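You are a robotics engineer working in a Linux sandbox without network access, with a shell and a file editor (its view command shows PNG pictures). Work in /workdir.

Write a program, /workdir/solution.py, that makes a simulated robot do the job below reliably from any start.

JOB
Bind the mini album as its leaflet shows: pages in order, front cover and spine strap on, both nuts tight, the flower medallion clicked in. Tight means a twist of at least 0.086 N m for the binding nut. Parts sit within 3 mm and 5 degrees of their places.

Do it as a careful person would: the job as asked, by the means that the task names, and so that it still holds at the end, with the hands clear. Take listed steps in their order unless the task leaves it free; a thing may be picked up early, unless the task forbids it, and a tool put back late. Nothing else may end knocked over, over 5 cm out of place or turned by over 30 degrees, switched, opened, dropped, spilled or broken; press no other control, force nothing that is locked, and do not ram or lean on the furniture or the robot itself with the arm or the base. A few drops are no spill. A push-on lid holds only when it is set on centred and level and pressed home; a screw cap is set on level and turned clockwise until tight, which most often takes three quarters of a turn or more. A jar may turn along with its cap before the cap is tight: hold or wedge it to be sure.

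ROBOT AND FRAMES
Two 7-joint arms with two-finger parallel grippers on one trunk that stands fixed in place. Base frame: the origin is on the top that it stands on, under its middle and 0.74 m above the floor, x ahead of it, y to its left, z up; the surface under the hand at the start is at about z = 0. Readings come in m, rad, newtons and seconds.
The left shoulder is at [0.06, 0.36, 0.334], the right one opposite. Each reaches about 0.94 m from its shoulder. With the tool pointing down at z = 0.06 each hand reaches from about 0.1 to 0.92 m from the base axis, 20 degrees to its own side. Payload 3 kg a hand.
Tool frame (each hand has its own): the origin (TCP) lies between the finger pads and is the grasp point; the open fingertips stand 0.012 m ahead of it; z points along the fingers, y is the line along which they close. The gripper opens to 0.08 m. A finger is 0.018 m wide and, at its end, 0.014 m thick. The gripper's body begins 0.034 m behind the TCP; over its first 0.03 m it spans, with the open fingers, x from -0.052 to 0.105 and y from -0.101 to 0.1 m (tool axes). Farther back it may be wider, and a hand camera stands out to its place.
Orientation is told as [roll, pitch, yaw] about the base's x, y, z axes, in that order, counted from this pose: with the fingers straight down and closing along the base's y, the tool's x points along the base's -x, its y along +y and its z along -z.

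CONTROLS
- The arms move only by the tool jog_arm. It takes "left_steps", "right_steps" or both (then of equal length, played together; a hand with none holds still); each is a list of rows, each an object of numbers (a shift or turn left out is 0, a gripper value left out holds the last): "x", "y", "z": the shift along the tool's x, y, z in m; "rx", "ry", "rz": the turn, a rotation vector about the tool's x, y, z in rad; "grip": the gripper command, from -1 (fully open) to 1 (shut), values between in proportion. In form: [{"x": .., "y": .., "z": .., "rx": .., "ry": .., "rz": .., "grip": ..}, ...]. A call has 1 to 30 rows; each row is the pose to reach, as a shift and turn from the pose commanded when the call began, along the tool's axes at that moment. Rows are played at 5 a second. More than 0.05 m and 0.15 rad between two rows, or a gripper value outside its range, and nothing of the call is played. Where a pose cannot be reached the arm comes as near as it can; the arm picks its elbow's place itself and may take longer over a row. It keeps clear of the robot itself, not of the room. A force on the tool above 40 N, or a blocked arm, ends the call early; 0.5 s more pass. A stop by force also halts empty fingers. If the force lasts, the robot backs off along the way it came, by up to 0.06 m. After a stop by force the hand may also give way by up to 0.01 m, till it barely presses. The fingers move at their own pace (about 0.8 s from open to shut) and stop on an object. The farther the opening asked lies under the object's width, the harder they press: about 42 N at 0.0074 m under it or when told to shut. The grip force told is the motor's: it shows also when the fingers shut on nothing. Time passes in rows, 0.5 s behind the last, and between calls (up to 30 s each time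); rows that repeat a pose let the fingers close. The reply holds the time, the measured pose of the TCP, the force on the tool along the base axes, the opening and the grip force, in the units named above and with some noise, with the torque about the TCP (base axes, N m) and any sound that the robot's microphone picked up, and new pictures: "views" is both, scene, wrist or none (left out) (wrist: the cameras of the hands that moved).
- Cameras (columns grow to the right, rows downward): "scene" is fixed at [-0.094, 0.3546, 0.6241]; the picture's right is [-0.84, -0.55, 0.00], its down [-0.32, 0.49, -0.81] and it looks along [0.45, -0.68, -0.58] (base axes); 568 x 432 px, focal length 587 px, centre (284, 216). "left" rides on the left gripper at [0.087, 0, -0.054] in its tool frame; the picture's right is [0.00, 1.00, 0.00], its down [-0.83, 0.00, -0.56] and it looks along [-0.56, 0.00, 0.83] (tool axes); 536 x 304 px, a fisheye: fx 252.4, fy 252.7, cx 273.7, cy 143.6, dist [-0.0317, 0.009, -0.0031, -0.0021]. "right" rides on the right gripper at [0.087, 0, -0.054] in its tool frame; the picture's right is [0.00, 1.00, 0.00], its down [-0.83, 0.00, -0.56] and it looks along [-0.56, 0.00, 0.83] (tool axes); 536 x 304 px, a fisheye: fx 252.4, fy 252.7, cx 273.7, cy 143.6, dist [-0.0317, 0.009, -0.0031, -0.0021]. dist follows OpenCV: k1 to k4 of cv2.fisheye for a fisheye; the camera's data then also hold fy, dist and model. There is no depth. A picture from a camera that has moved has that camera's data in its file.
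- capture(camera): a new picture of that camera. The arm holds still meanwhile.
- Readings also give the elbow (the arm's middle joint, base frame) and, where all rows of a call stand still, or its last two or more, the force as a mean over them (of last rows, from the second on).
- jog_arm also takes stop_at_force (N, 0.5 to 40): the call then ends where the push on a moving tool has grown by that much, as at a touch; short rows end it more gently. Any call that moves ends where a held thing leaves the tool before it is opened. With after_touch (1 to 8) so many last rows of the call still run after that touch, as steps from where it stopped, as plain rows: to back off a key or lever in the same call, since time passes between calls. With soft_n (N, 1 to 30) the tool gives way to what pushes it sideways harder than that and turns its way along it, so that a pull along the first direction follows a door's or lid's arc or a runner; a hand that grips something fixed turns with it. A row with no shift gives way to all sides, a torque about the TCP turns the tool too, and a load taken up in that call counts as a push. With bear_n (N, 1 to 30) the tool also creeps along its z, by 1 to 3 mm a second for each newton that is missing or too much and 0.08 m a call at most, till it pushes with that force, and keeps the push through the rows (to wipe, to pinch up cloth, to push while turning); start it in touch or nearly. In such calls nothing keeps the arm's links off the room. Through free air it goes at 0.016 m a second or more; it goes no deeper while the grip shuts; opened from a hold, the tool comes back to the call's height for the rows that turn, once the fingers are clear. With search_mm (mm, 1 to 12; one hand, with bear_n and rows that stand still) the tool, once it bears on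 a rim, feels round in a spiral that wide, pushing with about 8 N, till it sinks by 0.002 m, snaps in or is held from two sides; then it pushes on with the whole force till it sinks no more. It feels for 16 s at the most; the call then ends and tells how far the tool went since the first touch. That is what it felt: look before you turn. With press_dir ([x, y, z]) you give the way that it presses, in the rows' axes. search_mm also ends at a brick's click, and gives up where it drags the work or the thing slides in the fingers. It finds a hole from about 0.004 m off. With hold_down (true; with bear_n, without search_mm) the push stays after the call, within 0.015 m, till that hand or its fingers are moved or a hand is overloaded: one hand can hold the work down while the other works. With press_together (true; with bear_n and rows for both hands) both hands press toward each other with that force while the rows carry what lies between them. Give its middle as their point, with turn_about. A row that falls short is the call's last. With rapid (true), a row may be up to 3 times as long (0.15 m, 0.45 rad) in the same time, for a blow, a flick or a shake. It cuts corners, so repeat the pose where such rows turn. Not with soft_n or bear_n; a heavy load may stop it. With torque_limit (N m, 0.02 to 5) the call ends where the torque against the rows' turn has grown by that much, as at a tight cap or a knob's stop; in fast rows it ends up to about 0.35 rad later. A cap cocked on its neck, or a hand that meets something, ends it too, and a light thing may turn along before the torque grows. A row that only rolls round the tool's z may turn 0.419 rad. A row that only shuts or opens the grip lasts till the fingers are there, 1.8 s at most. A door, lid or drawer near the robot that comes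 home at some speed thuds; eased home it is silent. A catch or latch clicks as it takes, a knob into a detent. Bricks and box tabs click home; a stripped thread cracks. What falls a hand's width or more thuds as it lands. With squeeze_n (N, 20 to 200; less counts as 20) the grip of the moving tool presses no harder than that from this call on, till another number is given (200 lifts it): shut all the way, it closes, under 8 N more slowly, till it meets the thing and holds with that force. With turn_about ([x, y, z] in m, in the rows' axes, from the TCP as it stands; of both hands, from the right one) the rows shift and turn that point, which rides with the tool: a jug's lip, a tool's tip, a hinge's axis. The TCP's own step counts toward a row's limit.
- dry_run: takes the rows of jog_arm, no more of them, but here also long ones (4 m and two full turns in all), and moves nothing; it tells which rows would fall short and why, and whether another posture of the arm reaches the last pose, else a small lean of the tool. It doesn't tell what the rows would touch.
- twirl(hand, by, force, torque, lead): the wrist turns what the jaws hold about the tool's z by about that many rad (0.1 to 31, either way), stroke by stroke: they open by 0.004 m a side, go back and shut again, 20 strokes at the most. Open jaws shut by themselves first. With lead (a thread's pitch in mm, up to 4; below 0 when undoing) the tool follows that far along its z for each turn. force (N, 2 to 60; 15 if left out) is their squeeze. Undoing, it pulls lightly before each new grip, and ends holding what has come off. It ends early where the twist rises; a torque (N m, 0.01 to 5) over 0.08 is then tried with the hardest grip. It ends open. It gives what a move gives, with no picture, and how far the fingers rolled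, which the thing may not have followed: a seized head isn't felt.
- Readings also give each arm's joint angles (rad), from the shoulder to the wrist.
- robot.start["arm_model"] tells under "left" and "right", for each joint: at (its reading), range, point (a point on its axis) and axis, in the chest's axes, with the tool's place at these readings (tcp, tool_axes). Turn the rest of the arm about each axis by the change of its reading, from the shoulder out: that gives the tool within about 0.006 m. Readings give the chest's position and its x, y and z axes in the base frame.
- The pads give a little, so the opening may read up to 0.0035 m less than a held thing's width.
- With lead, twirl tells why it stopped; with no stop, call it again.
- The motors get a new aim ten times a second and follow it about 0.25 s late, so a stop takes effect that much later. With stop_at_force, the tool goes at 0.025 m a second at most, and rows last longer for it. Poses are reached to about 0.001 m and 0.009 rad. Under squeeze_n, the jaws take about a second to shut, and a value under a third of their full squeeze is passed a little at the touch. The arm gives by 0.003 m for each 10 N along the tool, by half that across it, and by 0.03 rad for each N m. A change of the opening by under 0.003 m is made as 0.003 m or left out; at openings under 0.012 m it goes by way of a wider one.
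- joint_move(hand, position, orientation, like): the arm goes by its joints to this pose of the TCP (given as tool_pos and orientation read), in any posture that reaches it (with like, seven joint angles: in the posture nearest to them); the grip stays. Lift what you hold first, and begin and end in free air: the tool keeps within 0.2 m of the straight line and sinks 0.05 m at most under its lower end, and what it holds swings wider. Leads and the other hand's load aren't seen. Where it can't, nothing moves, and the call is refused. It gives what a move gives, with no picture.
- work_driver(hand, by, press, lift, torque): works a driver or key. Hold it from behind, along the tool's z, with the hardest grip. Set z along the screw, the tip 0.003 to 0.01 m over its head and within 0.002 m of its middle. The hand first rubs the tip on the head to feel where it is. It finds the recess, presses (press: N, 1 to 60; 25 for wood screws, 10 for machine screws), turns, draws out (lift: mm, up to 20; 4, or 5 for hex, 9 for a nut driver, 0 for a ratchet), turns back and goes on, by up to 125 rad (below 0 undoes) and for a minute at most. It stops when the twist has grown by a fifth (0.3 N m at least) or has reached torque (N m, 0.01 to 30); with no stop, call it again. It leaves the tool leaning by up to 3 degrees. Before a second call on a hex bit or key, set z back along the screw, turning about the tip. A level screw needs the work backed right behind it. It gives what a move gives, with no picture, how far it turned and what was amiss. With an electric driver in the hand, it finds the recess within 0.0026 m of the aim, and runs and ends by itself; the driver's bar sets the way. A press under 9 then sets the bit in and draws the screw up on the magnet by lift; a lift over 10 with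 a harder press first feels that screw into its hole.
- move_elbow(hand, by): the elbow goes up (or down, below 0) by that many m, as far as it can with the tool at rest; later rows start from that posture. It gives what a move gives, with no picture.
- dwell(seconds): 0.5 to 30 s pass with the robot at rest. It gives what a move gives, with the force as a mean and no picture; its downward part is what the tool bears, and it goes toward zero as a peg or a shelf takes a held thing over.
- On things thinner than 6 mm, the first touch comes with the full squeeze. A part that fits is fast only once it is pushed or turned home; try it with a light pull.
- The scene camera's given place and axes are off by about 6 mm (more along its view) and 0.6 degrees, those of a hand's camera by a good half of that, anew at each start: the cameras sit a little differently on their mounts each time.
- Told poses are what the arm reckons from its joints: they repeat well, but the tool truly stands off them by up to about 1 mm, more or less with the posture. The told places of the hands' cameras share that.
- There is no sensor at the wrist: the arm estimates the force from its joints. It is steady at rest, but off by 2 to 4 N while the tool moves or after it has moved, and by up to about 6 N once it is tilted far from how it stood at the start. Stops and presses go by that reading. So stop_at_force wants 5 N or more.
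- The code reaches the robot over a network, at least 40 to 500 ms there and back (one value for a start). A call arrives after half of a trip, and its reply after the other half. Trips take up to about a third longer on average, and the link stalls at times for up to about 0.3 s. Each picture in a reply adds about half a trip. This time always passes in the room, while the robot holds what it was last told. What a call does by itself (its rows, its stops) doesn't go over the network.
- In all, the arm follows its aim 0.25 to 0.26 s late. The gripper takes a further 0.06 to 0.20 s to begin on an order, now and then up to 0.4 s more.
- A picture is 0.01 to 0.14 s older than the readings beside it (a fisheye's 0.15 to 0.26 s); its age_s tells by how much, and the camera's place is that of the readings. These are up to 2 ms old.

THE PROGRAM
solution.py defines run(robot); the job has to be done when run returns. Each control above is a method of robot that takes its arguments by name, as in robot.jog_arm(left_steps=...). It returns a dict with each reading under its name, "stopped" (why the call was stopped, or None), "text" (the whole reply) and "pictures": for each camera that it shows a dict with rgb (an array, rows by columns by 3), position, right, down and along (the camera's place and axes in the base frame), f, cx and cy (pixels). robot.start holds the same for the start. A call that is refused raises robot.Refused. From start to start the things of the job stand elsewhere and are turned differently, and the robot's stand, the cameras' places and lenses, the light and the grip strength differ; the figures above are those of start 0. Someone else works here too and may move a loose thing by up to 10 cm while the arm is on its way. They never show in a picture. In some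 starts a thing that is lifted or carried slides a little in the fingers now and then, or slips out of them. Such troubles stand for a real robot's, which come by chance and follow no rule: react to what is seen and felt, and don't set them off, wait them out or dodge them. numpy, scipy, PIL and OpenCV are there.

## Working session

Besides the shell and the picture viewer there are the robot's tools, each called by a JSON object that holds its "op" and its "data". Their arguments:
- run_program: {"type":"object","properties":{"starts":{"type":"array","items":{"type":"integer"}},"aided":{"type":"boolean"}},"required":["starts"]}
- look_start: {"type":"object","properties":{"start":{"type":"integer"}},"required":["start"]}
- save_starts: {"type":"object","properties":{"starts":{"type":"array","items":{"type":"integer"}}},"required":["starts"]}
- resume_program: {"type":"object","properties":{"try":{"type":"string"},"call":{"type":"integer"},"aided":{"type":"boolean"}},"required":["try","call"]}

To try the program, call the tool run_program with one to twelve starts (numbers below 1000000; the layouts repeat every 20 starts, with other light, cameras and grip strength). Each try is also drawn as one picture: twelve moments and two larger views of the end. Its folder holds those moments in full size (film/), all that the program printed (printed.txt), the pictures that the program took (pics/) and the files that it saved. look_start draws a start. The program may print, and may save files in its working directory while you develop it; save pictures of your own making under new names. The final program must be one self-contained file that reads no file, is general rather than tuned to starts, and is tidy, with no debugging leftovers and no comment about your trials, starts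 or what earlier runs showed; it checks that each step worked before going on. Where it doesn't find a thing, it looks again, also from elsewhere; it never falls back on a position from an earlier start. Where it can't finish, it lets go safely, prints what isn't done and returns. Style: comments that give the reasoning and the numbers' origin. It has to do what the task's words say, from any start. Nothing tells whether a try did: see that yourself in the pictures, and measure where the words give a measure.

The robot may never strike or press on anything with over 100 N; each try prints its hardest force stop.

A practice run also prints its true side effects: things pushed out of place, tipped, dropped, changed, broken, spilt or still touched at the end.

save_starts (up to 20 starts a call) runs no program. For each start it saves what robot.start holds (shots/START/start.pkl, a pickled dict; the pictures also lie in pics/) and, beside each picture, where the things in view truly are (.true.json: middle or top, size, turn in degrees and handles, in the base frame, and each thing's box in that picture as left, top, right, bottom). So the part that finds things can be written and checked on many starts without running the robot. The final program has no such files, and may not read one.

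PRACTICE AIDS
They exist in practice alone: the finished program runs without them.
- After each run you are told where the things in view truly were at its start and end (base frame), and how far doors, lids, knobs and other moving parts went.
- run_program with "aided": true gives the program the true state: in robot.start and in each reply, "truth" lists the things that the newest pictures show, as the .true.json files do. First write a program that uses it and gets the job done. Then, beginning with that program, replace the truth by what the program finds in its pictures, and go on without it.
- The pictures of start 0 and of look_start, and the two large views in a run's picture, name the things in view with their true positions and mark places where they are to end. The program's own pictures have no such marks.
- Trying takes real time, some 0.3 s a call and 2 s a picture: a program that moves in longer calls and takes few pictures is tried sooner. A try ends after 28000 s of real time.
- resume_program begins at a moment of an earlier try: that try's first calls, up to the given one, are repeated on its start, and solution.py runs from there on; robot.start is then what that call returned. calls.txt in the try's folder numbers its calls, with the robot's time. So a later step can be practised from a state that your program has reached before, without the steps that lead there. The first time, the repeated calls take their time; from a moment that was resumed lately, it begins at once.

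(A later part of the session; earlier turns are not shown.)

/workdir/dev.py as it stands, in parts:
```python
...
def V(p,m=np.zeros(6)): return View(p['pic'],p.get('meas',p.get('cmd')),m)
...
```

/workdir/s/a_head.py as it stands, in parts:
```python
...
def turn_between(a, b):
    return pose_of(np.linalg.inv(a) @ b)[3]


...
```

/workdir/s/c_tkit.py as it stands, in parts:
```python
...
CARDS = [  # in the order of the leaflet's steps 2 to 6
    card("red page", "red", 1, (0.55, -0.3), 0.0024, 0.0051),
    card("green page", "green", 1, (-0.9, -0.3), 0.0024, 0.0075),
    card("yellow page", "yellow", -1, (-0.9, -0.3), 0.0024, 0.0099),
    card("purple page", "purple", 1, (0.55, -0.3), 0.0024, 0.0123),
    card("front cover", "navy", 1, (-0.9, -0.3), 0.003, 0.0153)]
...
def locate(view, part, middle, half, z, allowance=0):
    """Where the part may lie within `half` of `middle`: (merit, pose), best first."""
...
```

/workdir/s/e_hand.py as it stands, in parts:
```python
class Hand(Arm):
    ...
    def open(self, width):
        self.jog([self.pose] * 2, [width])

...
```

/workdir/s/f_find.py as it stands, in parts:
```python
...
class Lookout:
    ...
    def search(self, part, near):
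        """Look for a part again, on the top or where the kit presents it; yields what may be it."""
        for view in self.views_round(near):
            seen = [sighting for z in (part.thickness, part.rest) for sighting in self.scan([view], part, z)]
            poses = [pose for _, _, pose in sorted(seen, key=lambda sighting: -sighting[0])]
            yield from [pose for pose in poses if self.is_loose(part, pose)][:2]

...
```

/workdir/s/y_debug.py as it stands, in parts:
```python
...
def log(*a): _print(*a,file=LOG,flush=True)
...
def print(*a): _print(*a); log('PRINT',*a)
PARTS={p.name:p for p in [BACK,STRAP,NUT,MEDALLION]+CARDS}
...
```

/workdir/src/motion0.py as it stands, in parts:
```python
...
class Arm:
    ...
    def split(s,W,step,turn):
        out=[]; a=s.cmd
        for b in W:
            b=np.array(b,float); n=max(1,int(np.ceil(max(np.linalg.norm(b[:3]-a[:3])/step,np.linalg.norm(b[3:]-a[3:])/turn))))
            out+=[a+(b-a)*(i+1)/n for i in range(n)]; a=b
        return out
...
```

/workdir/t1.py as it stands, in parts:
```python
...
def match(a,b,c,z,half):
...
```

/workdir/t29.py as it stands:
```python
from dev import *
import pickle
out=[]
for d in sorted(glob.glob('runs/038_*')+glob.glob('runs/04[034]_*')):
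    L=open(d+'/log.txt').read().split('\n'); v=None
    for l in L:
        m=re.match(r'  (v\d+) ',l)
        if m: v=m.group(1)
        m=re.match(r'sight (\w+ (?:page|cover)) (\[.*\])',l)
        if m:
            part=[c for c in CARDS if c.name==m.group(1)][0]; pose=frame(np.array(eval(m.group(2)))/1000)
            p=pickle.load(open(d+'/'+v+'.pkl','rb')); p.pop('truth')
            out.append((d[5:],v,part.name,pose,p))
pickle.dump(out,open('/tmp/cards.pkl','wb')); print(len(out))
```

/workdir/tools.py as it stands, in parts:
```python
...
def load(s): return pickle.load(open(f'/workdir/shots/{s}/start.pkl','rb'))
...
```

{"op": "run_program", "data": {"starts": [114,100,102,109,113,119,101,103,107,108,111,117], "aided": true}}

```text
start 114: the program ran to its end; ended at 2738 s after 2087 calls; force stops 0; side effects: none; picture: runs/045_start114/film.png
truly, at the start (base frame, m): album back cover middle [0.23, -0.324, 0.012], turned 176.0 degrees; album page middle [0.417, -0.516, 0.017], turned -93.0 degrees; album page middle [0.437, -0.165, 0.017], turned -93.0 degrees; album page middle [0.422, -0.428, 0.017], turned -93.0 degrees; album page middle [0.432, -0.253, 0.017], turned -93.0 degrees; album front cover middle [0.427, -0.34, 0.018], turned -93.0 degrees; spine strap middle [0.244, -0.139, 0.021], turned -63.0 degrees; binding nut middle [0.223, -0.507, 0.014], turned 168.0 degrees; binding nut middle [0.218, -0.537, 0.014], turned 76.0 degrees; flower medallion middle [0.267, -0.183, 0.02], turned -63.0 degrees; brush glue middle [0.445, -0.03, 0.068], turned -90.0 degrees; album leaflet middle [0.614, -0.283, 0.133], turned -92.0 degrees; nut board middle [0.224, -0.512, 0.004], turned -104.0 degrees; page board middle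 [0.427, -0.34, 0.008], turned -93.0 degrees; navy card back middle [0.452, 0.04, 0.019], turned -90.0 degrees; inked core middle [0.38, -0.03, 0.02], turned -90.0 degrees
truly, at the end (base frame, m): album back cover middle [0.273, -0.564, 0.016], turned 167.0 degrees; album page middle [0.271, -0.564, 0.009], turned 168.0 degrees; album page middle [0.272, -0.564, 0.011], turned 168.0 degrees; album page middle [0.272, -0.564, 0.014], turned 168.0 degrees; album page middle [0.273, -0.564, 0.016], turned 168.0 degrees; album front cover middle [0.273, -0.564, 0.019], turned 167.0 degrees; spine strap middle [0.294, -0.569, 0.021], turned 168.0 degrees; binding nut middle [0.303, -0.538, 0.029], turned 157.0 degrees; binding nut middle [0.288, -0.6, 0.024], turned 46.0 degrees; flower medallion middle [0.267, -0.183, 0.02], turned -63.0 degrees
A step did not work out: the spine strap has slipped out of the fingers
A step did not work out: the spine strap sticks on the posts
A step did not work out: the hand met something on its way down
A step did not work out: the album is not where it was
A step did not work out: the album is not where it was
A step did not work out: the album is not where it was
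A step did not work out: the album is not where it was
A step did not work out: the binding nut has slipped out of the fingers
A step did not work out: the binding nut is not to be found
A step did not work out: the binding nut is not to be found
A step did not work out: the binding nut is not to be found
A step did not work out: the binding nut is not to be found
Giving up, as ten attempts have failed. Not done: second nut, flower medallion

start 100: the program ran to its end; ended at 341 s after 248 calls; force stops 0; side effects: none; picture: runs/045_start100/film.png
truly, at the start (base frame, m): album back cover middle [0.261, -0.221, 0.012], turned 97.0 degrees; album page middle [0.434, -0.427, 0.017], turned -88.0 degrees; album page middle [0.425, -0.075, 0.017], turned -88.0 degrees; album page middle [0.432, -0.339, 0.017], turned -88.0 degrees; album page middle [0.427, -0.163, 0.017], turned -88.0 degrees; album front cover middle [0.429, -0.251, 0.018], turned -88.0 degrees; spine strap middle [0.203, -0.059, 0.021], turned -65.0 degrees; binding nut middle [0.224, -0.385, 0.014], turned 112.0 degrees; binding nut middle [0.225, -0.431, 0.014], turned 112.0 degrees; flower medallion middle [0.224, -0.105, 0.02], turned -65.0 degrees; brush glue middle [0.445, 0.07, 0.068], turned -90.0 degrees; album leaflet middle [0.617, -0.204, 0.133], turned -90.0 degrees; nut board middle [0.233, -0.408, 0.004], turned -68.0 degrees; page board middle [0.429, -0.251, 0.008], turned -88.0 degrees; navy card back middle [0.452, 0.14, 0.019], turned -90.0 degrees; inked core middle [0.38, 0.07, 0.02], turned -90.0 degrees
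truly, at the end (base frame, m): album back cover middle [0.32, -0.161, 0.012], turned 98.0 degrees; album page middle [0.434, -0.426, 0.017], turned -89.0 degrees; album page middle [0.425, -0.075, 0.017], turned -88.0 degrees; album page middle [0.432, -0.339, 0.017], turned -88.0 degrees; album page middle [0.427, -0.163, 0.017], turned -88.0 degrees; album front cover middle [0.429, -0.251, 0.018], turned -88.0 degrees; spine strap middle [0.203, -0.059, 0.021], turned -65.0 degrees; binding nut middle [0.224, -0.385, 0.014], turned 112.0 degrees; binding nut middle [0.225, -0.431, 0.014], turned 112.0 degrees; flower medallion middle [0.224, -0.105, 0.02], turned -65.0 degrees
A step did not work out: the fingers have no room round the red page
A step did not work out: the fingers have no room round the red page
A step did not work out: the fingers have no room round the red page
A step did not work out: the fingers have no room round the red page
A step did not work out: the fingers have no room round the red page
A step did not work out: the fingers have no room round the red page
A step did not work out: the fingers have no room round the red page
A step did not work out: the fingers have no room round the red page
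A step did not work out: the fingers have no room round the red page
A step did not work out: the fingers have no room round the red page
Giving up, as ten attempts have failed. Not done: red page, green page, yellow page, purple page, front cover, spine strap, first nut, second nut, flower medallion

start 102: the program ran to its end; ended at 1454 s after 909 calls; force stops 0; side effects: none; picture: runs/045_start102/film.png
truly, at the start (base frame, m): album back cover middle [0.163, -0.083, 0.012], turned -94.0 degrees; album page middle [0.308, -0.297, 0.017], turned -90.0 degrees; album page middle [0.308, 0.055, 0.017], turned -90.0 degrees; album page middle [0.308, -0.209, 0.017], turned -90.0 degrees; album page middle [0.308, -0.033, 0.017], turned -90.0 degrees; album front cover middle [0.308, -0.121, 0.018], turned -90.0 degrees; spine strap middle [0.163, 0.062, 0.021], turned -69.0 degrees; binding nut middle [0.105, -0.17, 0.014], turned 104.0 degrees; binding nut middle [0.117, -0.218, 0.014], turned 104.0 degrees; flower medallion middle [0.181, 0.016, 0.02], turned -69.0 degrees; album leaflet middle [0.512, -0.001, 0.133], turned -94.0 degrees; page board middle [0.308, -0.121, 0.008], turned -90.0 degrees; brush glue middle [0.345, 0.22, 0.068], turned -90.0 degrees; nut board middle [0.111, -0.194, 0.004], turned -76.0 degrees; navy card back middle [0.352, 0.29, 0.019], turned -90.0 degrees; inked core middle [0.28, 0.22, 0.02], turned -90.0 degrees
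truly, at the end (base frame, m): album back cover middle [0.159, -0.086, 0.012], turned -93.0 degrees; album page middle [0.159, -0.086, 0.004], turned -93.0 degrees; album page middle [0.159, -0.086, 0.007], turned -93.0 degrees; album page middle [0.159, -0.085, 0.009], turned -93.0 degrees; album page middle [0.159, -0.085, 0.012], turned -93.0 degrees; album front cover middle [0.159, -0.085, 0.014], turned -93.0 degrees; spine strap middle [0.16, -0.064, 0.02], turned -93.0 degrees; binding nut middle [0.128, -0.063, 0.023], turned 55.0 degrees; binding nut middle [0.192, -0.067, 0.023], turned 84.0 degrees; flower medallion middle [0.158, -0.093, 0.02], turned -146.0 degrees; charm leaflet middle [0.534, 0.46, 0.133], turned -90.0 degrees; brush glue middle [0.345, 0.22, 0.068], turned -90.0 degrees
A step did not work out: the red page has slipped out of the fingers
The album is bound.

start 109: the program ran to its end; ended at 1278 s after 908 calls; force stops 0; side effects: none; picture: runs/045_start109/film.png
truly, at the start (base frame, m): album back cover middle [0.231, -0.104, 0.012], turned -17.0 degrees; album page middle [0.379, -0.292, 0.017], turned -92.0 degrees; album page middle [0.388, 0.06, 0.017], turned -92.0 degrees; album page middle [0.381, -0.204, 0.017], turned -92.0 degrees; album page middle [0.386, -0.028, 0.017], turned -92.0 degrees; album front cover middle [0.384, -0.116, 0.018], turned -92.0 degrees; spine strap middle [0.202, 0.106, 0.021], turned -116.0 degrees; binding nut middle [0.25, -0.224, 0.014], turned -42.0 degrees; binding nut middle [0.245, -0.305, 0.014], turned 10.0 degrees; flower medallion middle [0.18, 0.061, 0.02], turned -116.0 degrees; album leaflet middle [0.578, -0.149, 0.133], turned -88.0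 degrees; brush glue middle [0.395, 0.22, 0.068], turned -90.0 degrees; navy card back middle [0.402, 0.29, 0.019], turned -90.0 degrees; inked core middle [0.33, 0.22, 0.02], turned -90.0 degrees; charm leaflet middle [0.584, 0.46, 0.133], turned -90.0 degrees; right layer board middle [0.325, 0.255, 0.022], turned -90.0 degrees
truly, at the end (base frame, m): album back cover middle [0.23, -0.105, 0.012], turned -16.0 degrees; album page middle [0.23, -0.106, 0.004], turned -17.0 degrees; album page middle [0.229, -0.106, 0.007], turned -16.0 degrees; album page middle [0.23, -0.106, 0.009], turned -16.0 degrees; album page middle [0.186, -0.08, 0.014], turned -16.0 degrees; album front cover middle [0.384, -0.116, 0.018], turned -92.0 degrees; spine strap middle [0.202, 0.106, 0.021], turned -116.0 degrees; binding nut middle [0.25, -0.224, 0.014], turned -42.0 degrees; binding nut middle [0.245, -0.305, 0.014], turned 10.0 degrees; flower medallion middle [0.18, 0.061, 0.02], turned -116.0 degrees; brush glue middle [0.395, 0.22, 0.068], turned -90.0 degrees
A step did not work out: the purple page has slipped out of the fingers
A step did not work out: the purple page has slipped out of the fingers
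A step did not work out: the purple page is not to be found
A step did not work out: the purple page is not to be found
A step did not work out: the purple page is not to be found
A step did not work out: the purple page is not to be found
A step did not work out: the purple page is not to be found
A step did not work out: the purple page is not to be found
A step did not work out: the purple page is not to be found
A step did not work out: the purple page is not to be found
Giving up, as ten attempts have failed. Not done: purple page, front cover, spine strap, first nut, second nut, flower medallion

start 113: the program ran to its end; ended at 1351 s after 904 calls; force stops 0; side effects: none; picture: runs/045_start113/film.png
truly, at the start (base frame, m): album back cover middle [0.179, -0.071, 0.012], turned 108.0 degrees; album page middle [0.382, -0.241, 0.017], turned -88.0 degrees; album page middle [0.372, 0.111, 0.017], turned -88.0 degrees; album page middle [0.379, -0.153, 0.017], turned -88.0 degrees; album page middle [0.375, 0.023, 0.017], turned -88.0 degrees; album front cover middle [0.377, -0.065, 0.018], turned -88.0 degrees; spine strap middle [0.203, 0.09, 0.021], turned -116.0 degrees; binding nut middle [0.143, -0.167, 0.014], turned 67.0 degrees; binding nut middle [0.11, -0.225, 0.014], turned 55.0 degrees; flower medallion middle [0.181, 0.046, 0.02], turned -116.0 degrees; brush glue middle [0.395, 0.22, 0.068], turned -90.0 degrees; album leaflet middle [0.568, -0.03, 0.133], turned -88.0 degrees; inked core middle [0.33, 0.22, 0.02], turned -90.0 degrees; navy card back middle [0.402, 0.29, 0.019], turned -90.0 degrees; right layer board middle [0.325, 0.255, 0.022], turned -90.0 degrees; page board middle [0.377, -0.065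, 0.008], turned -88.0 degrees
truly, at the end (base frame, m): album back cover middle [0.18, -0.067, 0.012], turned 109.0 degrees; album page middle [0.18, -0.067, 0.004], turned 109.0 degrees; album page middle [0.181, -0.067, 0.007], turned 109.0 degrees; album page middle [0.18, -0.067, 0.009], turned 109.0 degrees; album page middle [0.18, -0.067, 0.012], turned 109.0 degrees; album front cover middle [0.18, -0.067, 0.014], turned 108.0 degrees; spine strap middle [0.187, -0.086, 0.02], turned -71.0 degrees; binding nut middle [0.157, -0.097, 0.023], turned 55.0 degrees; binding nut middle [0.217, -0.076, 0.023], turned 54.0 degrees; flower medallion middle [0.178, -0.059, 0.02], turned -172.0 degrees; brush glue middle [0.395, 0.22, 0.068], turned -90.0 degrees
A step did not work out: the yellow page has slipped out of the fingers
The album is bound.

start 119: the program ran to its end; ended at 326 s after 232 calls; force stops 0; side effects: none; picture: runs/045_start119/film.png
truly, at the start (base frame, m): album back cover middle [0.159, -0.081, 0.012], turned -80.0 degrees; album page middle [0.313, -0.33, 0.017], turned -94.0 degrees; album page middle [0.339, 0.021, 0.017], turned -94.0 degrees; album page middle [0.32, -0.242, 0.017], turned -94.0 degrees; album page middle [0.333, -0.066, 0.017], turned -94.0 degrees; album front cover middle [0.326, -0.154, 0.018], turned -94.0 degrees; spine strap middle [0.17, 0.124, 0.021], turned -110.0 degrees; binding nut middle [0.123, -0.171, 0.014], turned 86.0 degrees; binding nut middle [0.119, -0.221, 0.014], turned 86.0 degrees; flower medallion middle [0.153, 0.077, 0.02], turned -110.0 degrees; album leaflet middle [0.515, -0.095, 0.133], turned -89.0 degrees; brush glue middle [0.345,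 0.22, 0.068], turned -90.0 degrees; page board middle [0.326, -0.154, 0.008], turned -94.0 degrees; inked core middle [0.28, 0.22, 0.02], turned -90.0 degrees; navy card back middle [0.352, 0.29, 0.019], turned -90.0 degrees; right layer board middle [0.275, 0.255, 0.022], turned -90.0 degrees
truly, at the end (base frame, m): album back cover middle [0.159, -0.081, 0.012], turned -80.0 degrees; album page middle [0.314, -0.331, 0.017], turned -94.0 degrees; album page middle [0.339, 0.021, 0.017], turned -94.0 degrees; album page middle [0.32, -0.242, 0.017], turned -94.0 degrees; album page middle [0.333, -0.067, 0.017], turned -94.0 degrees; album front cover middle [0.326, -0.154, 0.018], turned -94.0 degrees; spine strap middle [0.17, 0.124, 0.021], turned -110.0 degrees; binding nut middle [0.123, -0.171, 0.014], turned 86.0 degrees; binding nut middle [0.119, -0.221, 0.014], turned 86.0 degrees; flower medallion middle [0.153, 0.077, 0.02], turned -110.0 degrees; charm leaflet middle [0.534, 0.46, 0.133], turned -90.0 degrees; brush glue middle [0.345, 0.22, 0.068], turned -90.0 degrees
A step did not work out: the fingers have no room round the red page
A step did not work out: the fingers have no room round the red page
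A step did not work out: the fingers have no room round the red page
A step did not work out: the fingers have no room round the red page
A step did not work out: the fingers have no room round the red page
A step did not work out: the fingers have no room round the red page
A step did not work out: the fingers have no room round the red page
A step did not work out: the fingers have no room round the red page
A step did not work out: the fingers have no room round the red page
A step did not work out: the fingers have no room round the red page
Giving up, as ten attempts have failed. Not done: red page, green page, yellow page, purple page, front cover, spine strap, first nut, second nut, flower medallion

start 101: the program ran to its end; ended at 1525 s after 1007 calls; force stops 0; side effects: none; picture: runs/045_start101/film.png
truly, at the start (base frame, m): album back cover middle [0.266, -0.117, 0.012], turned 78.0 degrees; album page middle [0.438, -0.301, 0.017], turned -88.0 degrees; album page middle [0.429, 0.05, 0.017], turned -88.0 degrees; album page middle [0.436, -0.214, 0.017], turned -88.0 degrees; album page middle [0.431, -0.038, 0.017], turned -88.0 degrees; album front cover middle [0.434, -0.126, 0.018], turned -88.0 degrees; spine strap middle [0.234, 0.051, 0.021], turned -83.0 degrees; binding nut middle [0.178, -0.249, 0.014], turned 83.0 degrees; binding nut middle [0.207, -0.284, 0.014], turned 105.0 degrees; flower medallion middle [0.241, 0.001, 0.02], turned -83.0 degrees; brush glue middle [0.445, 0.17, 0.068], turned -90.0 degrees; album leaflet middle [0.625, -0.049, 0.133], turned -92.0 degrees; page board middle [0.434, -0.126, 0.008], turned -88.0 degrees; navy card back middle [0.452, 0.24, 0.019], turned -90.0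 degrees; inked core middle [0.38, 0.17, 0.02], turned -90.0 degrees; right layer board middle [0.375, 0.205, 0.022], turned -90.0 degrees
truly, at the end (base frame, m): album back cover middle [0.257, -0.114, 0.012], turned 74.0 degrees; album page middle [0.257, -0.113, 0.004], turned 74.0 degrees; album page middle [0.257, -0.113, 0.007], turned 74.0 degrees; album page middle [0.257, -0.114, 0.009], turned 74.0 degrees; album page middle [0.258, -0.114, 0.012], turned 74.0 degrees; album front cover middle [0.257, -0.114, 0.014], turned 73.0 degrees; spine strap middle [0.251, -0.134, 0.02], turned -107.0 degrees; binding nut middle [0.282, -0.143, 0.023], turned 68.0 degrees; binding nut middle [0.221, -0.125, 0.023], turned 93.0 degrees; flower medallion middle [0.26, -0.106, 0.02], turned -174.0 degrees
A step did not work out: the spine strap sticks on the posts
A step did not work out: the binding nut lies beside its place
A step did not work out: the medallion does not find its hole
The album is bound.

start 103: the program ran to its end; ended at 1223 s after 879 calls; force stops 0; side effects: none; picture: runs/045_start103/film.png
truly, at the start (base frame, m): album back cover middle [0.271, -0.089, 0.012], turned -114.0 degrees; album page middle [0.436, -0.304, 0.017], turned -90.0 degrees; album page middle [0.434, 0.048, 0.017], turned -90.0 degrees; album page middle [0.436, -0.216, 0.017], turned -90.0 degrees; album page middle [0.435, -0.04, 0.017], turned -90.0 degrees; album front cover middle [0.435, -0.128, 0.018], turned -90.0 degrees; spine strap middle [0.303, 0.081, 0.021], turned -97.0 degrees; binding nut middle [0.273, -0.221, 0.014], turned 94.0 degrees; binding nut middle [0.284, -0.286, 0.014], turned -11.0 degrees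; flower medallion middle [0.297, 0.031, 0.02], turned -97.0 degrees; brush glue middle [0.445, 0.17, 0.068], turned -90.0 degrees; navy card back middle [0.452, 0.24, 0.019], turned -90.0 degrees; inked core middle [0.38, 0.17, 0.02], turned -90.0 degrees; album leaflet middle [0.604, -0.168, 0.133], turned -92.0 degrees; picture disc middle [0.38, 0.24, 0.019], turned -90.0 degrees; right layer board middle [0.375, 0.205, 0.022], turned -90.0 degrees
truly, at the end (base frame, m): album back cover middle [0.267, -0.092, 0.012], turned -112.0 degrees; album page middle [0.267, -0.091, 0.004], turned -112.0 degrees; album page middle [0.268, -0.091, 0.007], turned -112.0 degrees; album page middle [0.267, -0.091, 0.009], turned -112.0 degrees; album page middle [0.267, -0.091, 0.012], turned -112.0 degrees; album front cover middle [0.267, -0.091, 0.014], turned -112.0 degrees; spine strap middle [0.275, -0.072, 0.02], turned -112.0 degrees; binding nut middle [0.305, -0.084, 0.023], turned 81.0 degrees; binding nut middle [0.245, -0.06, 0.023], turned -30.0 degrees; flower medallion middle [0.264, -0.099, 0.02], turned 123.0 degrees
A step did not work out: the spine strap sticks on the posts
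The album is bound.

start 107: the program ran to its end; ended at 1319 s after 899 calls; force stops 0; side effects: none; picture: runs/045_start107/film.png
truly, at the start (base frame, m): album back cover middle [0.232, -0.121, 0.012], turned -92.0 degrees; album page middle [0.363, -0.314, 0.017], turned -92.0 degrees; album page middle [0.377, 0.037, 0.017], turned -92.0 degrees; album page middle [0.367, -0.226, 0.017], turned -92.0 degrees; album page middle [0.373, -0.05, 0.017], turned -92.0 degrees; album front cover middle [0.37, -0.138, 0.018], turned -92.0 degrees; spine strap middle [0.214, 0.07, 0.021], turned -126.0 degrees; binding nut middle [0.199, -0.264, 0.014], turned -168.0 degrees; binding nut middle [0.238, -0.295, 0.014], turned 120.0 degrees; flower medallion middle [0.185, 0.03, 0.02], turned -126.0 degrees; album leaflet middle [0.555, -0.053, 0.133], turned -93.0 degrees; brush glue middle [0.395, 0.22, 0.068], turned -90.0 degrees; navy card back middle [0.402, 0.29, 0.019], turned -90.0 degrees; charm leaflet middle [0.584, 0.46, 0.133], turned -90.0 degrees; page board middle [0.37, -0.138, 0.008], turned -92.0 degrees; inked core middle [0.33, 0.22, 0.02], turned -90.0 degrees
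truly, at the end (base frame, m): album back cover middle [0.227, -0.122, 0.012], turned -89.0 degrees; album page middle [0.228, -0.122, 0.004], turned -89.0 degrees; album page middle [0.228, -0.122, 0.007], turned -89.0 degrees; album page middle [0.227, -0.122, 0.009], turned -89.0 degrees; album page middle [0.227, -0.122, 0.012], turned -89.0 degrees; album front cover middle [0.227, -0.121, 0.014], turned -89.0 degrees; spine strap middle [0.227, -0.101, 0.02], turned -89.0 degrees; binding nut middle [0.195, -0.101, 0.023], turned 170.0 degrees; binding nut middle [0.259, -0.1, 0.023], turned 104.0 degrees; flower medallion middle [0.228, -0.129, 0.02], turned 161.0 degrees; brush glue middle [0.395, 0.22, 0.068], turned -90.0 degrees
A step did not work out: the spine strap sticks on the posts
The album is bound.

start 108: the program ran to its end; ended at 1921 s after 1582 calls; force stops 0; side effects: none; picture: runs/045_start108/film.png
truly, at the start (base frame, m): album back cover middle [0.24, -0.078, 0.012], turned -82.0 degrees; album page middle [0.379, -0.328, 0.017], turned -87.0 degrees; album page middle [0.361, 0.024, 0.017], turned -87.0 degrees; album page middle [0.374, -0.24, 0.017], turned -87.0 degrees; album page middle [0.366, -0.064, 0.017], turned -87.0 degrees; album front cover middle [0.37, -0.152, 0.018], turned -87.0 degrees; spine strap middle [0.199, 0.094, 0.021], turned -93.0 degrees; binding nut middle [0.132, -0.204, 0.014], turned 88.0 degrees; binding nut middle [0.15, -0.233, 0.014], turned 9.0 degrees; flower medallion middle [0.197, 0.044, 0.02], turned -93.0 degrees; brush glue middle [0.395, 0.22, 0.068], turned -90.0 degrees; inked core middle [0.33, 0.22, 0.02], turned -90.0 degrees; album leaflet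 middle [0.565, -0.138, 0.133], turned -86.0 degrees; navy card back middle [0.402, 0.29, 0.019], turned -90.0 degrees; right layer board middle [0.325, 0.255, 0.022], turned -90.0 degrees; picture disc middle [0.33, 0.29, 0.019], turned -90.0 degrees
truly, at the end (base frame, m): album back cover middle [0.238, -0.08, 0.012], turned -82.0 degrees; album page middle [0.239, -0.08, 0.004], turned -82.0 degrees; album page middle [0.239, -0.08, 0.007], turned -82.0 degrees; album page middle [0.238, -0.08, 0.009], turned -82.0 degrees; album page middle [0.238, -0.08, 0.012], turned -82.0 degrees; album front cover middle [0.238, -0.08, 0.014], turned -82.0 degrees; spine strap middle [0.235, -0.059, 0.02], turned -81.0 degrees; binding nut middle [0.267, -0.055, 0.023], turned 83.0 degrees; binding nut middle [0.123, -0.249, 0.014], turned 11.0 degrees; flower medallion middle [0.197, 0.044, 0.02], turned -93.0 degrees; brush glue middle [0.395, 0.22, 0.068], turned -90.0 degrees
A step did not work out: the red page has slipped out of the fingers
A step did not work out: the fingers have no room round the binding nut
A step did not work out: the binding nut is not to be found
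A step did not work out: the binding nut is not to be found
A step did not work out: the binding nut is not to be found
A step did not work out: the binding nut is not to be found
A step did not work out: the binding nut is not to be found
A step did not work out: the binding nut is not to be found
A step did not work out: the robot refuses a move: it found no way there; nothing moved
A step did not work out: the binding nut is not to be found
A step did not work out: the binding nut is not to be found
A step did not work out: the robot refuses a move: it found no way there; nothing moved
Giving up, as ten attempts have failed. Not done: second nut, flower medallion

start 111: the program ran to its end; ended at 923 s after 658 calls; force stops 0; side effects: none; picture: runs/045_start111/film.png
truly, at the start (base frame, m): album back cover middle [0.187, -0.067, 0.012], turned -115.0 degrees; album page middle [0.36, -0.269, 0.017], turned -91.0 degrees; album page middle [0.368, 0.083, 0.017], turned -91.0 degrees; album page middle [0.362, -0.181, 0.017], turned -91.0 degrees; album page middle [0.366, -0.005, 0.017], turned -91.0 degrees; album front cover middle [0.364, -0.093, 0.018], turned -91.0 degrees; spine strap middle [0.165, 0.085, 0.021], turned -82.0 degrees; binding nut middle [0.168, -0.246, 0.014], turned -87.0 degrees; binding nut middle [0.195, -0.286, 0.014], turned 109.0 degrees; flower medallion middle [0.172, 0.035, 0.02], turned -82.0 degrees; album leaflet middle [0.558, -0.119, 0.133], turned -83.0 degrees; brush glue middle [0.395, 0.22, 0.068], turned -90.0 degrees; page board middle [0.364, -0.093, 0.008], turned -91.0 degrees; navy card back middle [0.402, 0.29, 0.019], turned -90.0 degrees; inked core middle [0.33, 0.22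, 0.02], turned -90.0 degrees; right layer board middle [0.325, 0.255, 0.022], turned -90.0 degrees
truly, at the end (base frame, m): album back cover middle [0.183, -0.072, 0.012], turned -113.0 degrees; album page middle [0.183, -0.072, 0.004], turned -114.0 degrees; album page middle [0.183, -0.072, 0.007], turned -113.0 degrees; album page middle [0.183, -0.072, 0.009], turned -113.0 degrees; album page middle [0.183, -0.071, 0.012], turned -113.0 degrees; album front cover middle [0.183, -0.072, 0.014], turned -113.0 degrees; spine strap middle [0.191, -0.052, 0.02], turned -113.0 degrees; binding nut middle [0.193, -0.265, 0.014], turned -88.0 degrees; binding nut middle [0.221, -0.065, 0.023], turned 107.0 degrees; flower medallion middle [0.172, 0.035, 0.02], turned -82.0 degrees
A step did not work out: the fingers have no room round the binding nut
A step did not work out: the robot refuses a move: it found no way there; nothing moved
A step did not work out: the robot refuses a move: it found no way there; nothing moved
A step did not work out: the robot refuses a move: it found no way there; nothing moved
A step did not work out: the robot refuses a move: it found no way there; nothing moved
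A step did not work out: the robot refuses a move: it found no way there; nothing moved
A step did not work out: the robot refuses a move: it found no way there; nothing moved
A step did not work out: the robot refuses a move: it found no way there; nothing moved
A step did not work out: the robot refuses a move: it found no way there; nothing moved
A step did not work out: the robot refuses a move: it found no way there; nothing moved
Giving up, as ten attempts have failed. Not done: second nut, flower medallion

start 117: the program ran to its end; ended at 1281 s after 864 calls; force stops 0; side effects: none; picture: runs/045_start117/film.png
truly, at the start (base frame, m): album back cover middle [0.283, -0.132, 0.012], turned -89.0 degrees; album page middle [0.433, -0.336, 0.017], turned -87.0 degrees; album page middle [0.413, 0.016, 0.017], turned -87.0 degrees; album page middle [0.428, -0.248, 0.017], turned -87.0 degrees; album page middle [0.418, -0.072, 0.017], turned -87.0 degrees; album front cover middle [0.423, -0.16, 0.018], turned -87.0 degrees; spine strap middle [0.184, 0.007, 0.021], turned -104.0 degrees; binding nut middle [0.3, -0.224, 0.014], turned 78.0 degrees; binding nut middle [0.274, -0.267, 0.014], turned 78.0 degrees; flower medallion middle [0.172, -0.042, 0.02], turned -104.0 degrees; brush glue middle [0.445, 0.17, 0.068], turned -90.0 degrees; album leaflet middle [0.619, -0.149, 0.133], turned -86.0 degrees; inked core middle [0.38, 0.17, 0.02], turned -90.0 degrees; navy card back middle [0.452, 0.24, 0.019], turned -90.0 degrees; right layer board middle [0.375, 0.205, 0.022], turned -90.0 degrees; page board middle [0.423, -0.16, 0.008], turned -87.0 degrees
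truly, at the end (base frame, m): album back cover middle [0.277, -0.135, 0.012], turned -85.0 degrees; album page middle [0.277, -0.135, 0.004], turned -85.0 degrees; album page middle [0.277, -0.135, 0.007], turned -85.0 degrees; album page middle [0.277, -0.135, 0.009], turned -85.0 degrees; album page middle [0.277, -0.135, 0.012], turned -85.0 degrees; album front cover middle [0.276, -0.134, 0.014], turned -86.0 degrees; spine strap middle [0.275, -0.113, 0.02], turned -86.0 degrees; binding nut middle [0.243, -0.116, 0.023], turned 71.0 degrees; binding nut middle [0.307, -0.111, 0.023], turned 73.0 degrees; flower medallion middle [0.277, -0.142, 0.02], turned -174.0 degrees
A step did not work out: the fingers missed the spine strap
A step did not work out: the fingers missed the binding nut
The album is bound.
```

```bash
cd /workdir; for s in 100 119; do awk '/CHECKPOINT survey/{f=1} f' runs/045_start$s/log.txt | cut -c1-250 | head -16; echo; done
```

```text
CHECKPOINT survey 122.0
survey
  SWING right [400.0, -360.0, 500.0, 0.0, 0.0, 0.0] q3 -0.003
  SWING left [295.5, -237.6, 170.0, -129.8, 0.0, 0.0] q3 0.017
  v012 t138 left [295.3, -237.7, 65.3, -125.0, 0.0, -2.0] q3 0.02 open 0.0241 F [1.3, 0.4, 0.8] Mz 0.09 g 0.1
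see_album [261.5, -220.4, -3011.4] share 0.88 ('T', [261.0, -221.0, 12.0], -3019, 0, [0.0, 24.0])
shut [296.0, -236.9, 23.9, -135.0, -4.0, -5.0] 0.0037 41.5 [1.5, 0.2, 1.0]
  v013 t153 left [355.2, -177.0, 64.8, -126.0, 0.0, 0.0] q3 0.02 open 0.0237 F [1.2, -0.1, -1.4] Mz 0.13 g 0.1
see_album [321.2, -161.0, -3002.4] share 0.85 ('T', [320.0, -161.0, 12.0], -3002, 0, [0.0, 24.0])
slide [321.0, -161.0, -3009.6]
  SWING left [400.0, 360.0, 500.0, 0.0, 0.0, 0.0] q3 0.002
  SWING right [430.3, -440.1, 170.0, 30.7, 0.0, 0.0] q3 -0.021
  v014 t163 right [430.1, -439.9, 65.7, 30.0, -7.0, 0.0] q3 -0.02 open 0.0722 F [-1.1, 0.0, 0.3] Mz -0.09 g 0.1
sight red page [436.1, -439.2, 18.8, -3114.7, -2.3, 1.3]
  v015 t167 right [440.4, -439.4, 65.4, 30.0, 0.0, -5.0] q3 -0.03 open 0.0722 F [0.0, 1.2, -0.3] Mz 0.02 g 0.0
sight red page [436.1, -439.3, 18.4, -3115.6, -1.7, 3.9]

CHECKPOINT survey 124.7
survey
  SWING right [400.0, -360.1, 500.0, 0.0, 0.0, 0.0] q3 -0.003
  SWING left [307.4, -342.1, 170.0, -74.5, 0.0, 0.0] q3 0.024
  v012 t137 left [307.9, -342.2, 66.8, -75.0, -2.0, 14.0] q3 0.02 open 0.072 F [-0.6, -0.2, -1.0] Mz 0.13 g 0.0
sight red page [312.5, -343.4, 19.1, 3063.0, 2.7, 2.2]
  v013 t141 left [316.6, -344.0, 66.8, -75.0, 0.0, 5.0] q3 0.02 open 0.072 F [-0.5, 0.1, -0.9] Mz 0.27 g 0.0
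sight red page [312.5, -343.5, 19.1, 3063.6, 1.9, 1.8]
close_in red page ('left', [3141.6, 0.0], [312.5, -343.5, 19.1, 3063.6, 0.0, 0.0], ('T', [313.0, -330.0, 17.0], -70, 0, [16.0, 19.0]))
  JOG False row 5 (left hand): the force on the tool changed by as much [316.3, -343.5, 25.4, -78.1, -4.0, 0.0] [316.7, -344.2, 31.5, -75.0, -2.0, 4.0] [-0.9, -0.4, 1.4] []
PRINT A step did not work out: the fingers have no room round the red page
  v014 t155 left [178.8, -81.5, 64.1, 0.0, 2.0, -3.0] q3 0.04 open 0.072 F [-0.9, -0.4, -2.2] Mz 0.1 g 0.0
see_album [158.3, -81.0, 163.8] share 1.00 ('T', [159.0, -81.0, 12.0], 175, 0, [0.0, 24.0])
  v015 t159 left [316.6, -344.3, 65.6, -78.0, -2.0, -4.0] q3 0.04 open 0.072 F [-0.9, 0.2, -0.6] Mz 0.1 g 0.0
sight red page [312.2, -343.2, 19.1, 3064.2, 1.7, 1.2]
close_in red page ('left', [3141.6, 0.0], [312.2, -343.2, 19.1, 3064.2, 0.0, 0.0], ('T', [313.0, -330.0, 17.0], -70, 0, [16.0, 19.0]))
```

```bash
cd /workdir && sed -i "s|glob.glob('runs/04\[034\]_\*')|glob.glob('runs/04[0345]_*')|" t29.py && python t29.py && cat > t31.py <<'X'
from dev import *
import pickle
D=pickle.load(open('/tmp/cards.pkl','rb')); PARTS={c.name:c for c in CARDS}
R=[]
for d,v,n,pose,p in D:
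    part=PARTS[n]; view=V(p,p['mount'])
    f=locate(view,part,pose[:2,3],(.15,.15),pose[2,3])
    if not f: print('none',d,v,n); continue
    o=[m for m,q in f if abs(turn_between(q,f[0][1]))>2]
    R.append((f[0][0]-(o[0] if o else 0),f[0][0],d,v,n,abs(turn_between(pose,f[0][1]))>2))
for r in sorted(R)[:25]: print(np.round(r[:2],2),r[2:])
print(len(R),np.percentile([r[1] for r in R],[0,5,50]))
X
python t31.py
```

```text
296
[0.07 1.64] ('045_start109', 'v061', 'purple page', np.True_)
[0.07 1.69] ('045_start109', 'v046', 'purple page', np.False_)
[0.07 1.7 ] ('045_start109', 'v151', 'purple page', np.False_)
[0.08 1.73] ('045_start109', 'v106', 'purple page', np.False_)
[0.1  1.71] ('045_start109', 'v136', 'purple page', np.False_)
[0.1  1.71] ('045_start101', 'v047', 'front cover', np.False_)
[0.14 2.2 ] ('045_start101', 'v033', 'yellow page', np.False_)
[0.15 2.2 ] ('038_start13', 'v040', 'purple page', np.False_)
[0.16 1.79] ('045_start109', 'v043', 'purple page', np.False_)
[0.17 2.12] ('045_start119', 'v019', 'red page', np.True_)
[0.18 2.22] ('045_start101', 'v040', 'purple page', np.False_)
[0.18 1.73] ('045_start109', 'v076', 'purple page', np.False_)
[0.18 2.09] ('045_start119', 'v021', 'red page', np.True_)
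[0.19 2.13] ('045_start119', 'v017', 'red page', np.True_)
[0.19 2.19] ('038_start15', 'v041', 'purple page', np.False_)
[0.2  2.13] ('038_start15', 'v018', 'red page', np.False_)
[0.2  2.25] ('045_start109', 'v012', 'red page', np.False_)
[0.2  1.82] ('045_start109', 'v091', 'purple page', np.False_)
[0.2  2.15] ('044_start5', 'v012', 'red page', np.False_)
[0.2  2.26] ('045_start101', 'v018', 'red page', np.False_)
[0.2  2.19] ('038_start15', 'v028', 'yellow page', np.False_)
[0.21 2.13] ('038_start9', 'v034', 'red page', np.False_)
[0.21 2.18] ('045_start119', 'v013', 'red page', np.True_)
[0.21 2.23] ('045_start111', 'v039', 'purple page', np.False_)
[0.21 2.21] ('038_start9', 'v015', 'red page', np.False_)
296 [1.64 1.78 2.19]
```

```bash
cd /workdir && cat > /tmp/q.py <<'X'
import pickle,cv2,numpy as np,sys
ims=[]
for a in sys.argv[1:]:
    d,v=a.split(':'); p=pickle.load(open('/workdir/runs/%s/v%s.pkl'%(d,v),'rb')); im=p['pic']['rgb'][...,::-1].copy()
    cv2.putText(im,a[4:],(5,15),0,.5,(255,255,255),1); ims.append(im)
while len(ims)%2: ims.append(ims[0]*0)
cv2.imwrite('/tmp/o.png',cv2.resize(np.vstack([np.hstack(ims[i:i+2]) for i in range(0,len(ims),2)]),None,fx=1.3,fy=1.3,interpolation=cv2.INTER_CUBIC))
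X
cp /tmp/q.py show.py; python show.py 045_start119:013 045_start101:033 045_start109:043 045_start109:046; awk '/CHECKPOINT yellow/{f=1} f' runs/045_start109/log.txt | grep -v SWING| cut -c1-250 | head -42
```

```text
CHECKPOINT yellow 354.0
put_in None
  v034 t365 right [381.5, -27.5, 67.3, -28.0, 307.0, -11.0] q3 0.07 open 0.0722 F [0.7, 0.2, -0.9] Mz -0.05 g 0.0
sight purple page [386.1, -27.8, 18.4, -27.5, -3.9, -5.4]
close_in purple page ('right', [0.0, 300.0], [386.1, -27.8, 18.4, -27.5, 0.0, 0.0], ('T', [386.0, -28.0, 17.0], -35, 0, [16.0, 19.0]))
shut [382.8, -27.2, 27.6, -28.0, 302.0, -2.0] 0.0571 17.8 [0.7, -0.7, -0.4]
  v035 t377 right [382.8, -27.2, 27.6, -28.0, 302.0, -2.0] q3 0.09 open 0.0571 F [0.8, -0.5, -0.3] Mz 0.1 g 17.9
see_load purple page held [5.7, 0.5, -7.4, 0.5, -303.2, -0.6] at [386.1, -26.8, 18.8, -26.9, -1.2, -2.3] share 0.75 ('T', [386.0, -27.0, 17.0], -35, 0, [16.0, 19.0])
  JOG False row 4 (right hand): the held thing left the tool; the comma [382.3, -27.2, 39.3, -26.0, 298.0, -0.0] [382.3, -27.6, 39.6, -28.0, 300.0, -2.0] [2.5, 0.4, -1.1] []
PRINT A step did not work out: the purple page has slipped out of the fingers
  v036 t387 right [250.4, -105.3, 65.4, -2.0, 6.0, 2.0] q3 0.05 open 0.0724 F [1.7, -0.4, -0.4] Mz 0.0 g 0.1
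see_album [229.5, -105.3, 1283.9] share 0.93 ('T', [230.0, -105.0, 12.0], 1292, 0, [0.0, 24.0])
  v037 t391 right [381.4, -26.8, 65.0, -26.0, 298.0, -3.0] q3 0.10 open 0.0724 F [0.2, -1.5, -1.0] Mz 0.17 g 0.1
sight purple page [385.4, -27.3, 18.8, -28.8, 2.7, -6.5]
close_in purple page ('right', [0.0, 300.0], [385.4, -27.3, 18.8, -28.8, 0.0, 0.0], ('T', [386.0, -28.0, 17.0], -35, 0, [16.0, 19.0]))
shut [381.0, -27.4, 27.7, -31.0, 300.0, 3.0] 0.0571 15.7 [2.1, 0.9, -0.8]
  v038 t403 right [381.0, -27.4, 27.7, -29.0, 300.0, 3.0] q3 0.11 open 0.0571 F [2.0, 1.0, -0.8] Mz 0.14 g 16.2
see_load purple page held [7.1, 0.4, -7.3, -2.0, -301.5, -4.6] at [385.7, -27.1, 18.6, -31.8, -1.5, -2.4] share 0.72 ('T', [386.0, -27.0, 17.0], -35, 0, [16.0, 19.0])
  v039 t412 right [148.8, -61.2, 65.8, 1286.0, -2.0, 4.0] q3 0.36 open 0.0571 F [1.8, -1.1, -0.4] Mz 0.11 g 15.2
see_album [229.3, -105.8, 1283.4] share 0.85 ('T', [230.0, -105.0, 12.0], 1292, 0, [0.0, 24.0])
see_load purple page held [7.6, 0.7, -9.7, -3.8, -269.0, -8.9] at [150.2, -53.6, 56.1, 1281.1, -271.0, -4.7] share 0.78 ('T', [151.0, -53.0, 55.0], 1292, 16, [40.0, 70.0])
  JOG False row 6 (right hand): the held thing left the tool; the comma [228.8, -110.6, 65.0, 1289.8, 269.0, 10.2] [218.4, -104.5, 65.5, 1292.0, 269.0, 7.0] [1.4, -0.4, -1.0] []
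PRINT A step did not work out: the purple page has slipped out of the fingers
  v040 t424 right [248.7, -105.9, 64.9, -4.0, -2.0, 2.0] q3 0.12 open 0.0718 F [-0.2, -0.3, -0.1] Mz -0.04 g 0.0
see_album [229.5, -105.1, 1283.1] share 0.78 ('T', [230.0, -105.0, 12.0], 1292, 0, [0.0, 24.0])
  v041 t436 left [217.5, -103.6, 64.5, -1853.0, -4.0, 0.0] q3 0.13 open 0.0723 F [0.6, -0.3, 0.0] Mz 0.08 g 0.2
sight purple page False
  v042 t441 left [265.6, -117.0, 65.4, -1853.0, -4.0, 0.0] q3 0.13 open 0.0723 F [0.9, -0.6, 0.0] Mz 0.0 g 0.0
sight purple page False
  v043 t445 left [169.7, -89.3, 65.0, -1853.0, -4.0, 0.0] q3 0.16 open 0.0723 F [1.0, -0.3, 0.4] Mz -0.04 g 0.1
sight purple page [185.7, -80.0, 14.4, 1299.9, 0.1, -431.6]
close_in purple page False
  v044 t450 left [228.3, -109.2, 64.8, -1853.0, -4.0, 0.0] q3 0.12 open 0.0723 F [-0.2, -0.6, 0.6] Mz -0.13 g 0.0
sight purple page False
  v045 t454 left [276.2, -123.5, 65.1, -1853.0, -4.0, 0.0] q3 0.12 open 0.0723 F [-0.1, -0.2, 0.3] Mz -0.13 g 0.1
sight purple page False
  v046 t458 left [180.4, -94.9, 65.3, -1853.0, -4.0, 0.0] q3 0.15 open 0.0723 F [0.5, -1.0, 0.4] Mz -0.05 g 0.1
sight purple page [185.8, -80.0, 14.7, 1300.3, 2.6, -433.0]
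close_in purple page False
  v047 t464 left [219.8, -119.9, 189.8, -2700.0, 197.0, -3.0] q3 0.11 open 0.08 F [1.0, 0.3, 0.6] Mz -0.22 g 0.0
close_in purple page False
close_in purple page False
```

View /tmp/o.png

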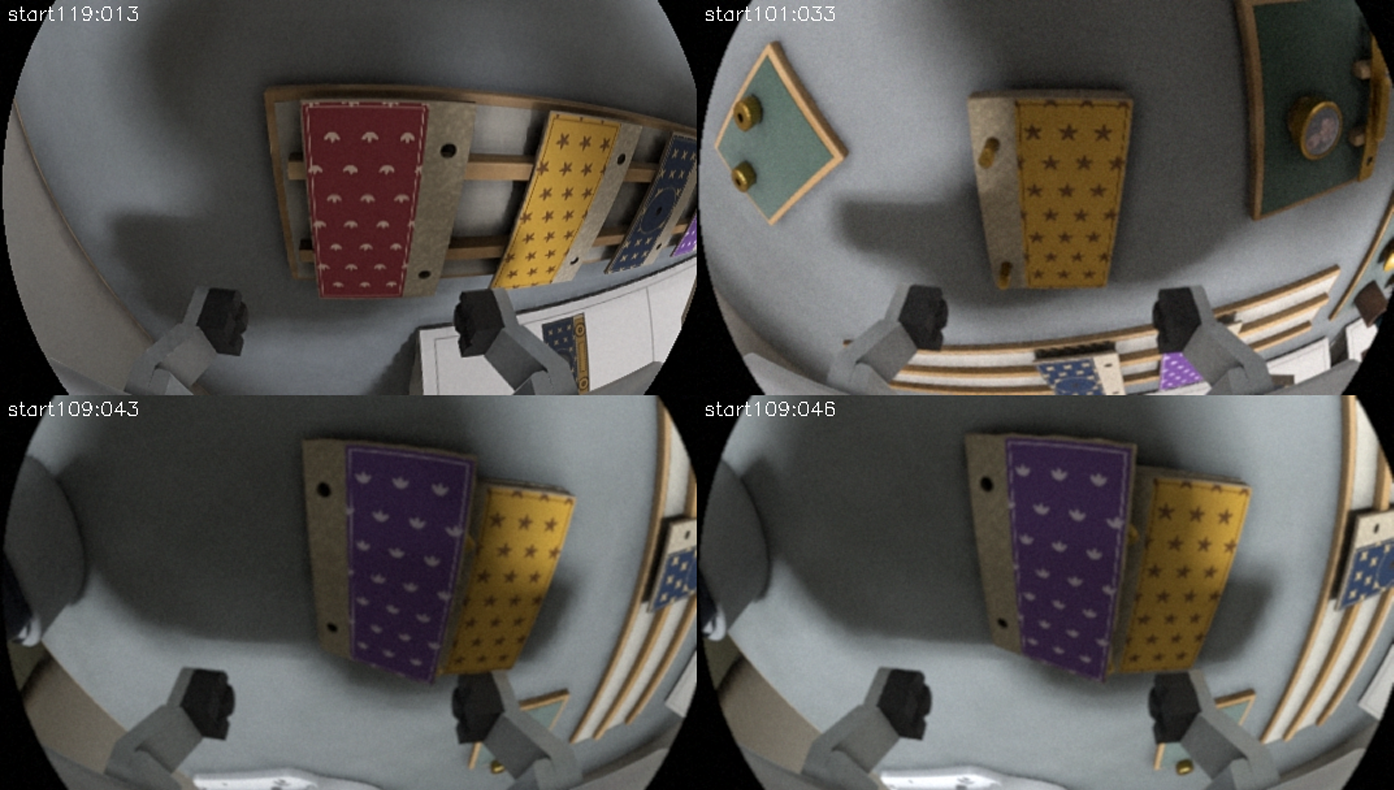

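```bash
cd /workdir && cat > t32.py <<'X'
import re,glob,numpy as np,sys
for d in sorted(glob.glob('runs/038_*')+glob.glob('runs/04[0345]_*')) if len(sys.argv)<2 else sorted(glob.glob('runs/%s_*'%sys.argv[1])):
    out=[]; last=None; part=None; n=0
    for l in open(d+'/log.txt'):
        m=re.match(r'see_load (.*) held (\[.*?\]) at (\[.*?\])',l)
        if m:
            h=np.array(eval(m.group(2))); at=eval(m.group(3))
            if last is not None and part==m.group(1):
                c=h-last; n+=1
                if at[2]>38 and (np.abs(c[:3]).max()>1.2 or abs(c[4])>25): out.append('%s slid#%d x%.1f z%.1f p%.0f'%(part.split()[part.split()[1] not in('page','cover')][:5],n,c[0],c[2],c[4]))
            last,part=h,m.group(1)
        if l.startswith('close_in'): last=None; n=0
        if 'left the tool' in l:
            m=re.search(r'(\[.*?\]) (\[.*?\])',l); out.append('%s OUT after#%d at%s'%(part.split()[part.split()[1] not in('page','cover')][:5],n,np.round(eval(m.group(2))[:3]).astype(int).tolist()))
    print(d[5:],' | '.join(out))
X
python t32.py
```

```text
038_start0 
038_start12 
038_start13 
038_start14 
038_start15 
038_start16 
038_start19 
038_start2 
038_start30 
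038_start4 
038_start6 strap slid#1 x0.0 z-3.1 p0
038_start9 red OUT after#0 at[152, -61, 66]
040_start19 
043_start14 
044_start14 
044_start5 
045_start100 
045_start101 
045_start102 red OUT after#0 at[205, -38, 65]
045_start103 
045_start107 
045_start108 red OUT after#0 at[250, 6, 65]
045_start109 purpl OUT after#0 at[382, -28, 40] | purpl slid#1 x0.5 z-2.4 p32 | purpl OUT after#1 at[218, -104, 66]
045_start111 
045_start113 red slid#1 x0.0 z-3.3 p31 | yello OUT after#0 at[265, -159, 65] | front slid#1 x0.2 z-2.4 p31
045_start114 strap OUT after#0 at[244, -138, 42] | nut slid#1 x-4.9 z7.9 p0 | nut slid#2 x-2.3 z3.8 p0 | nut OUT after#0 at[296, -573, 104]
045_start117 
045_start119 
```

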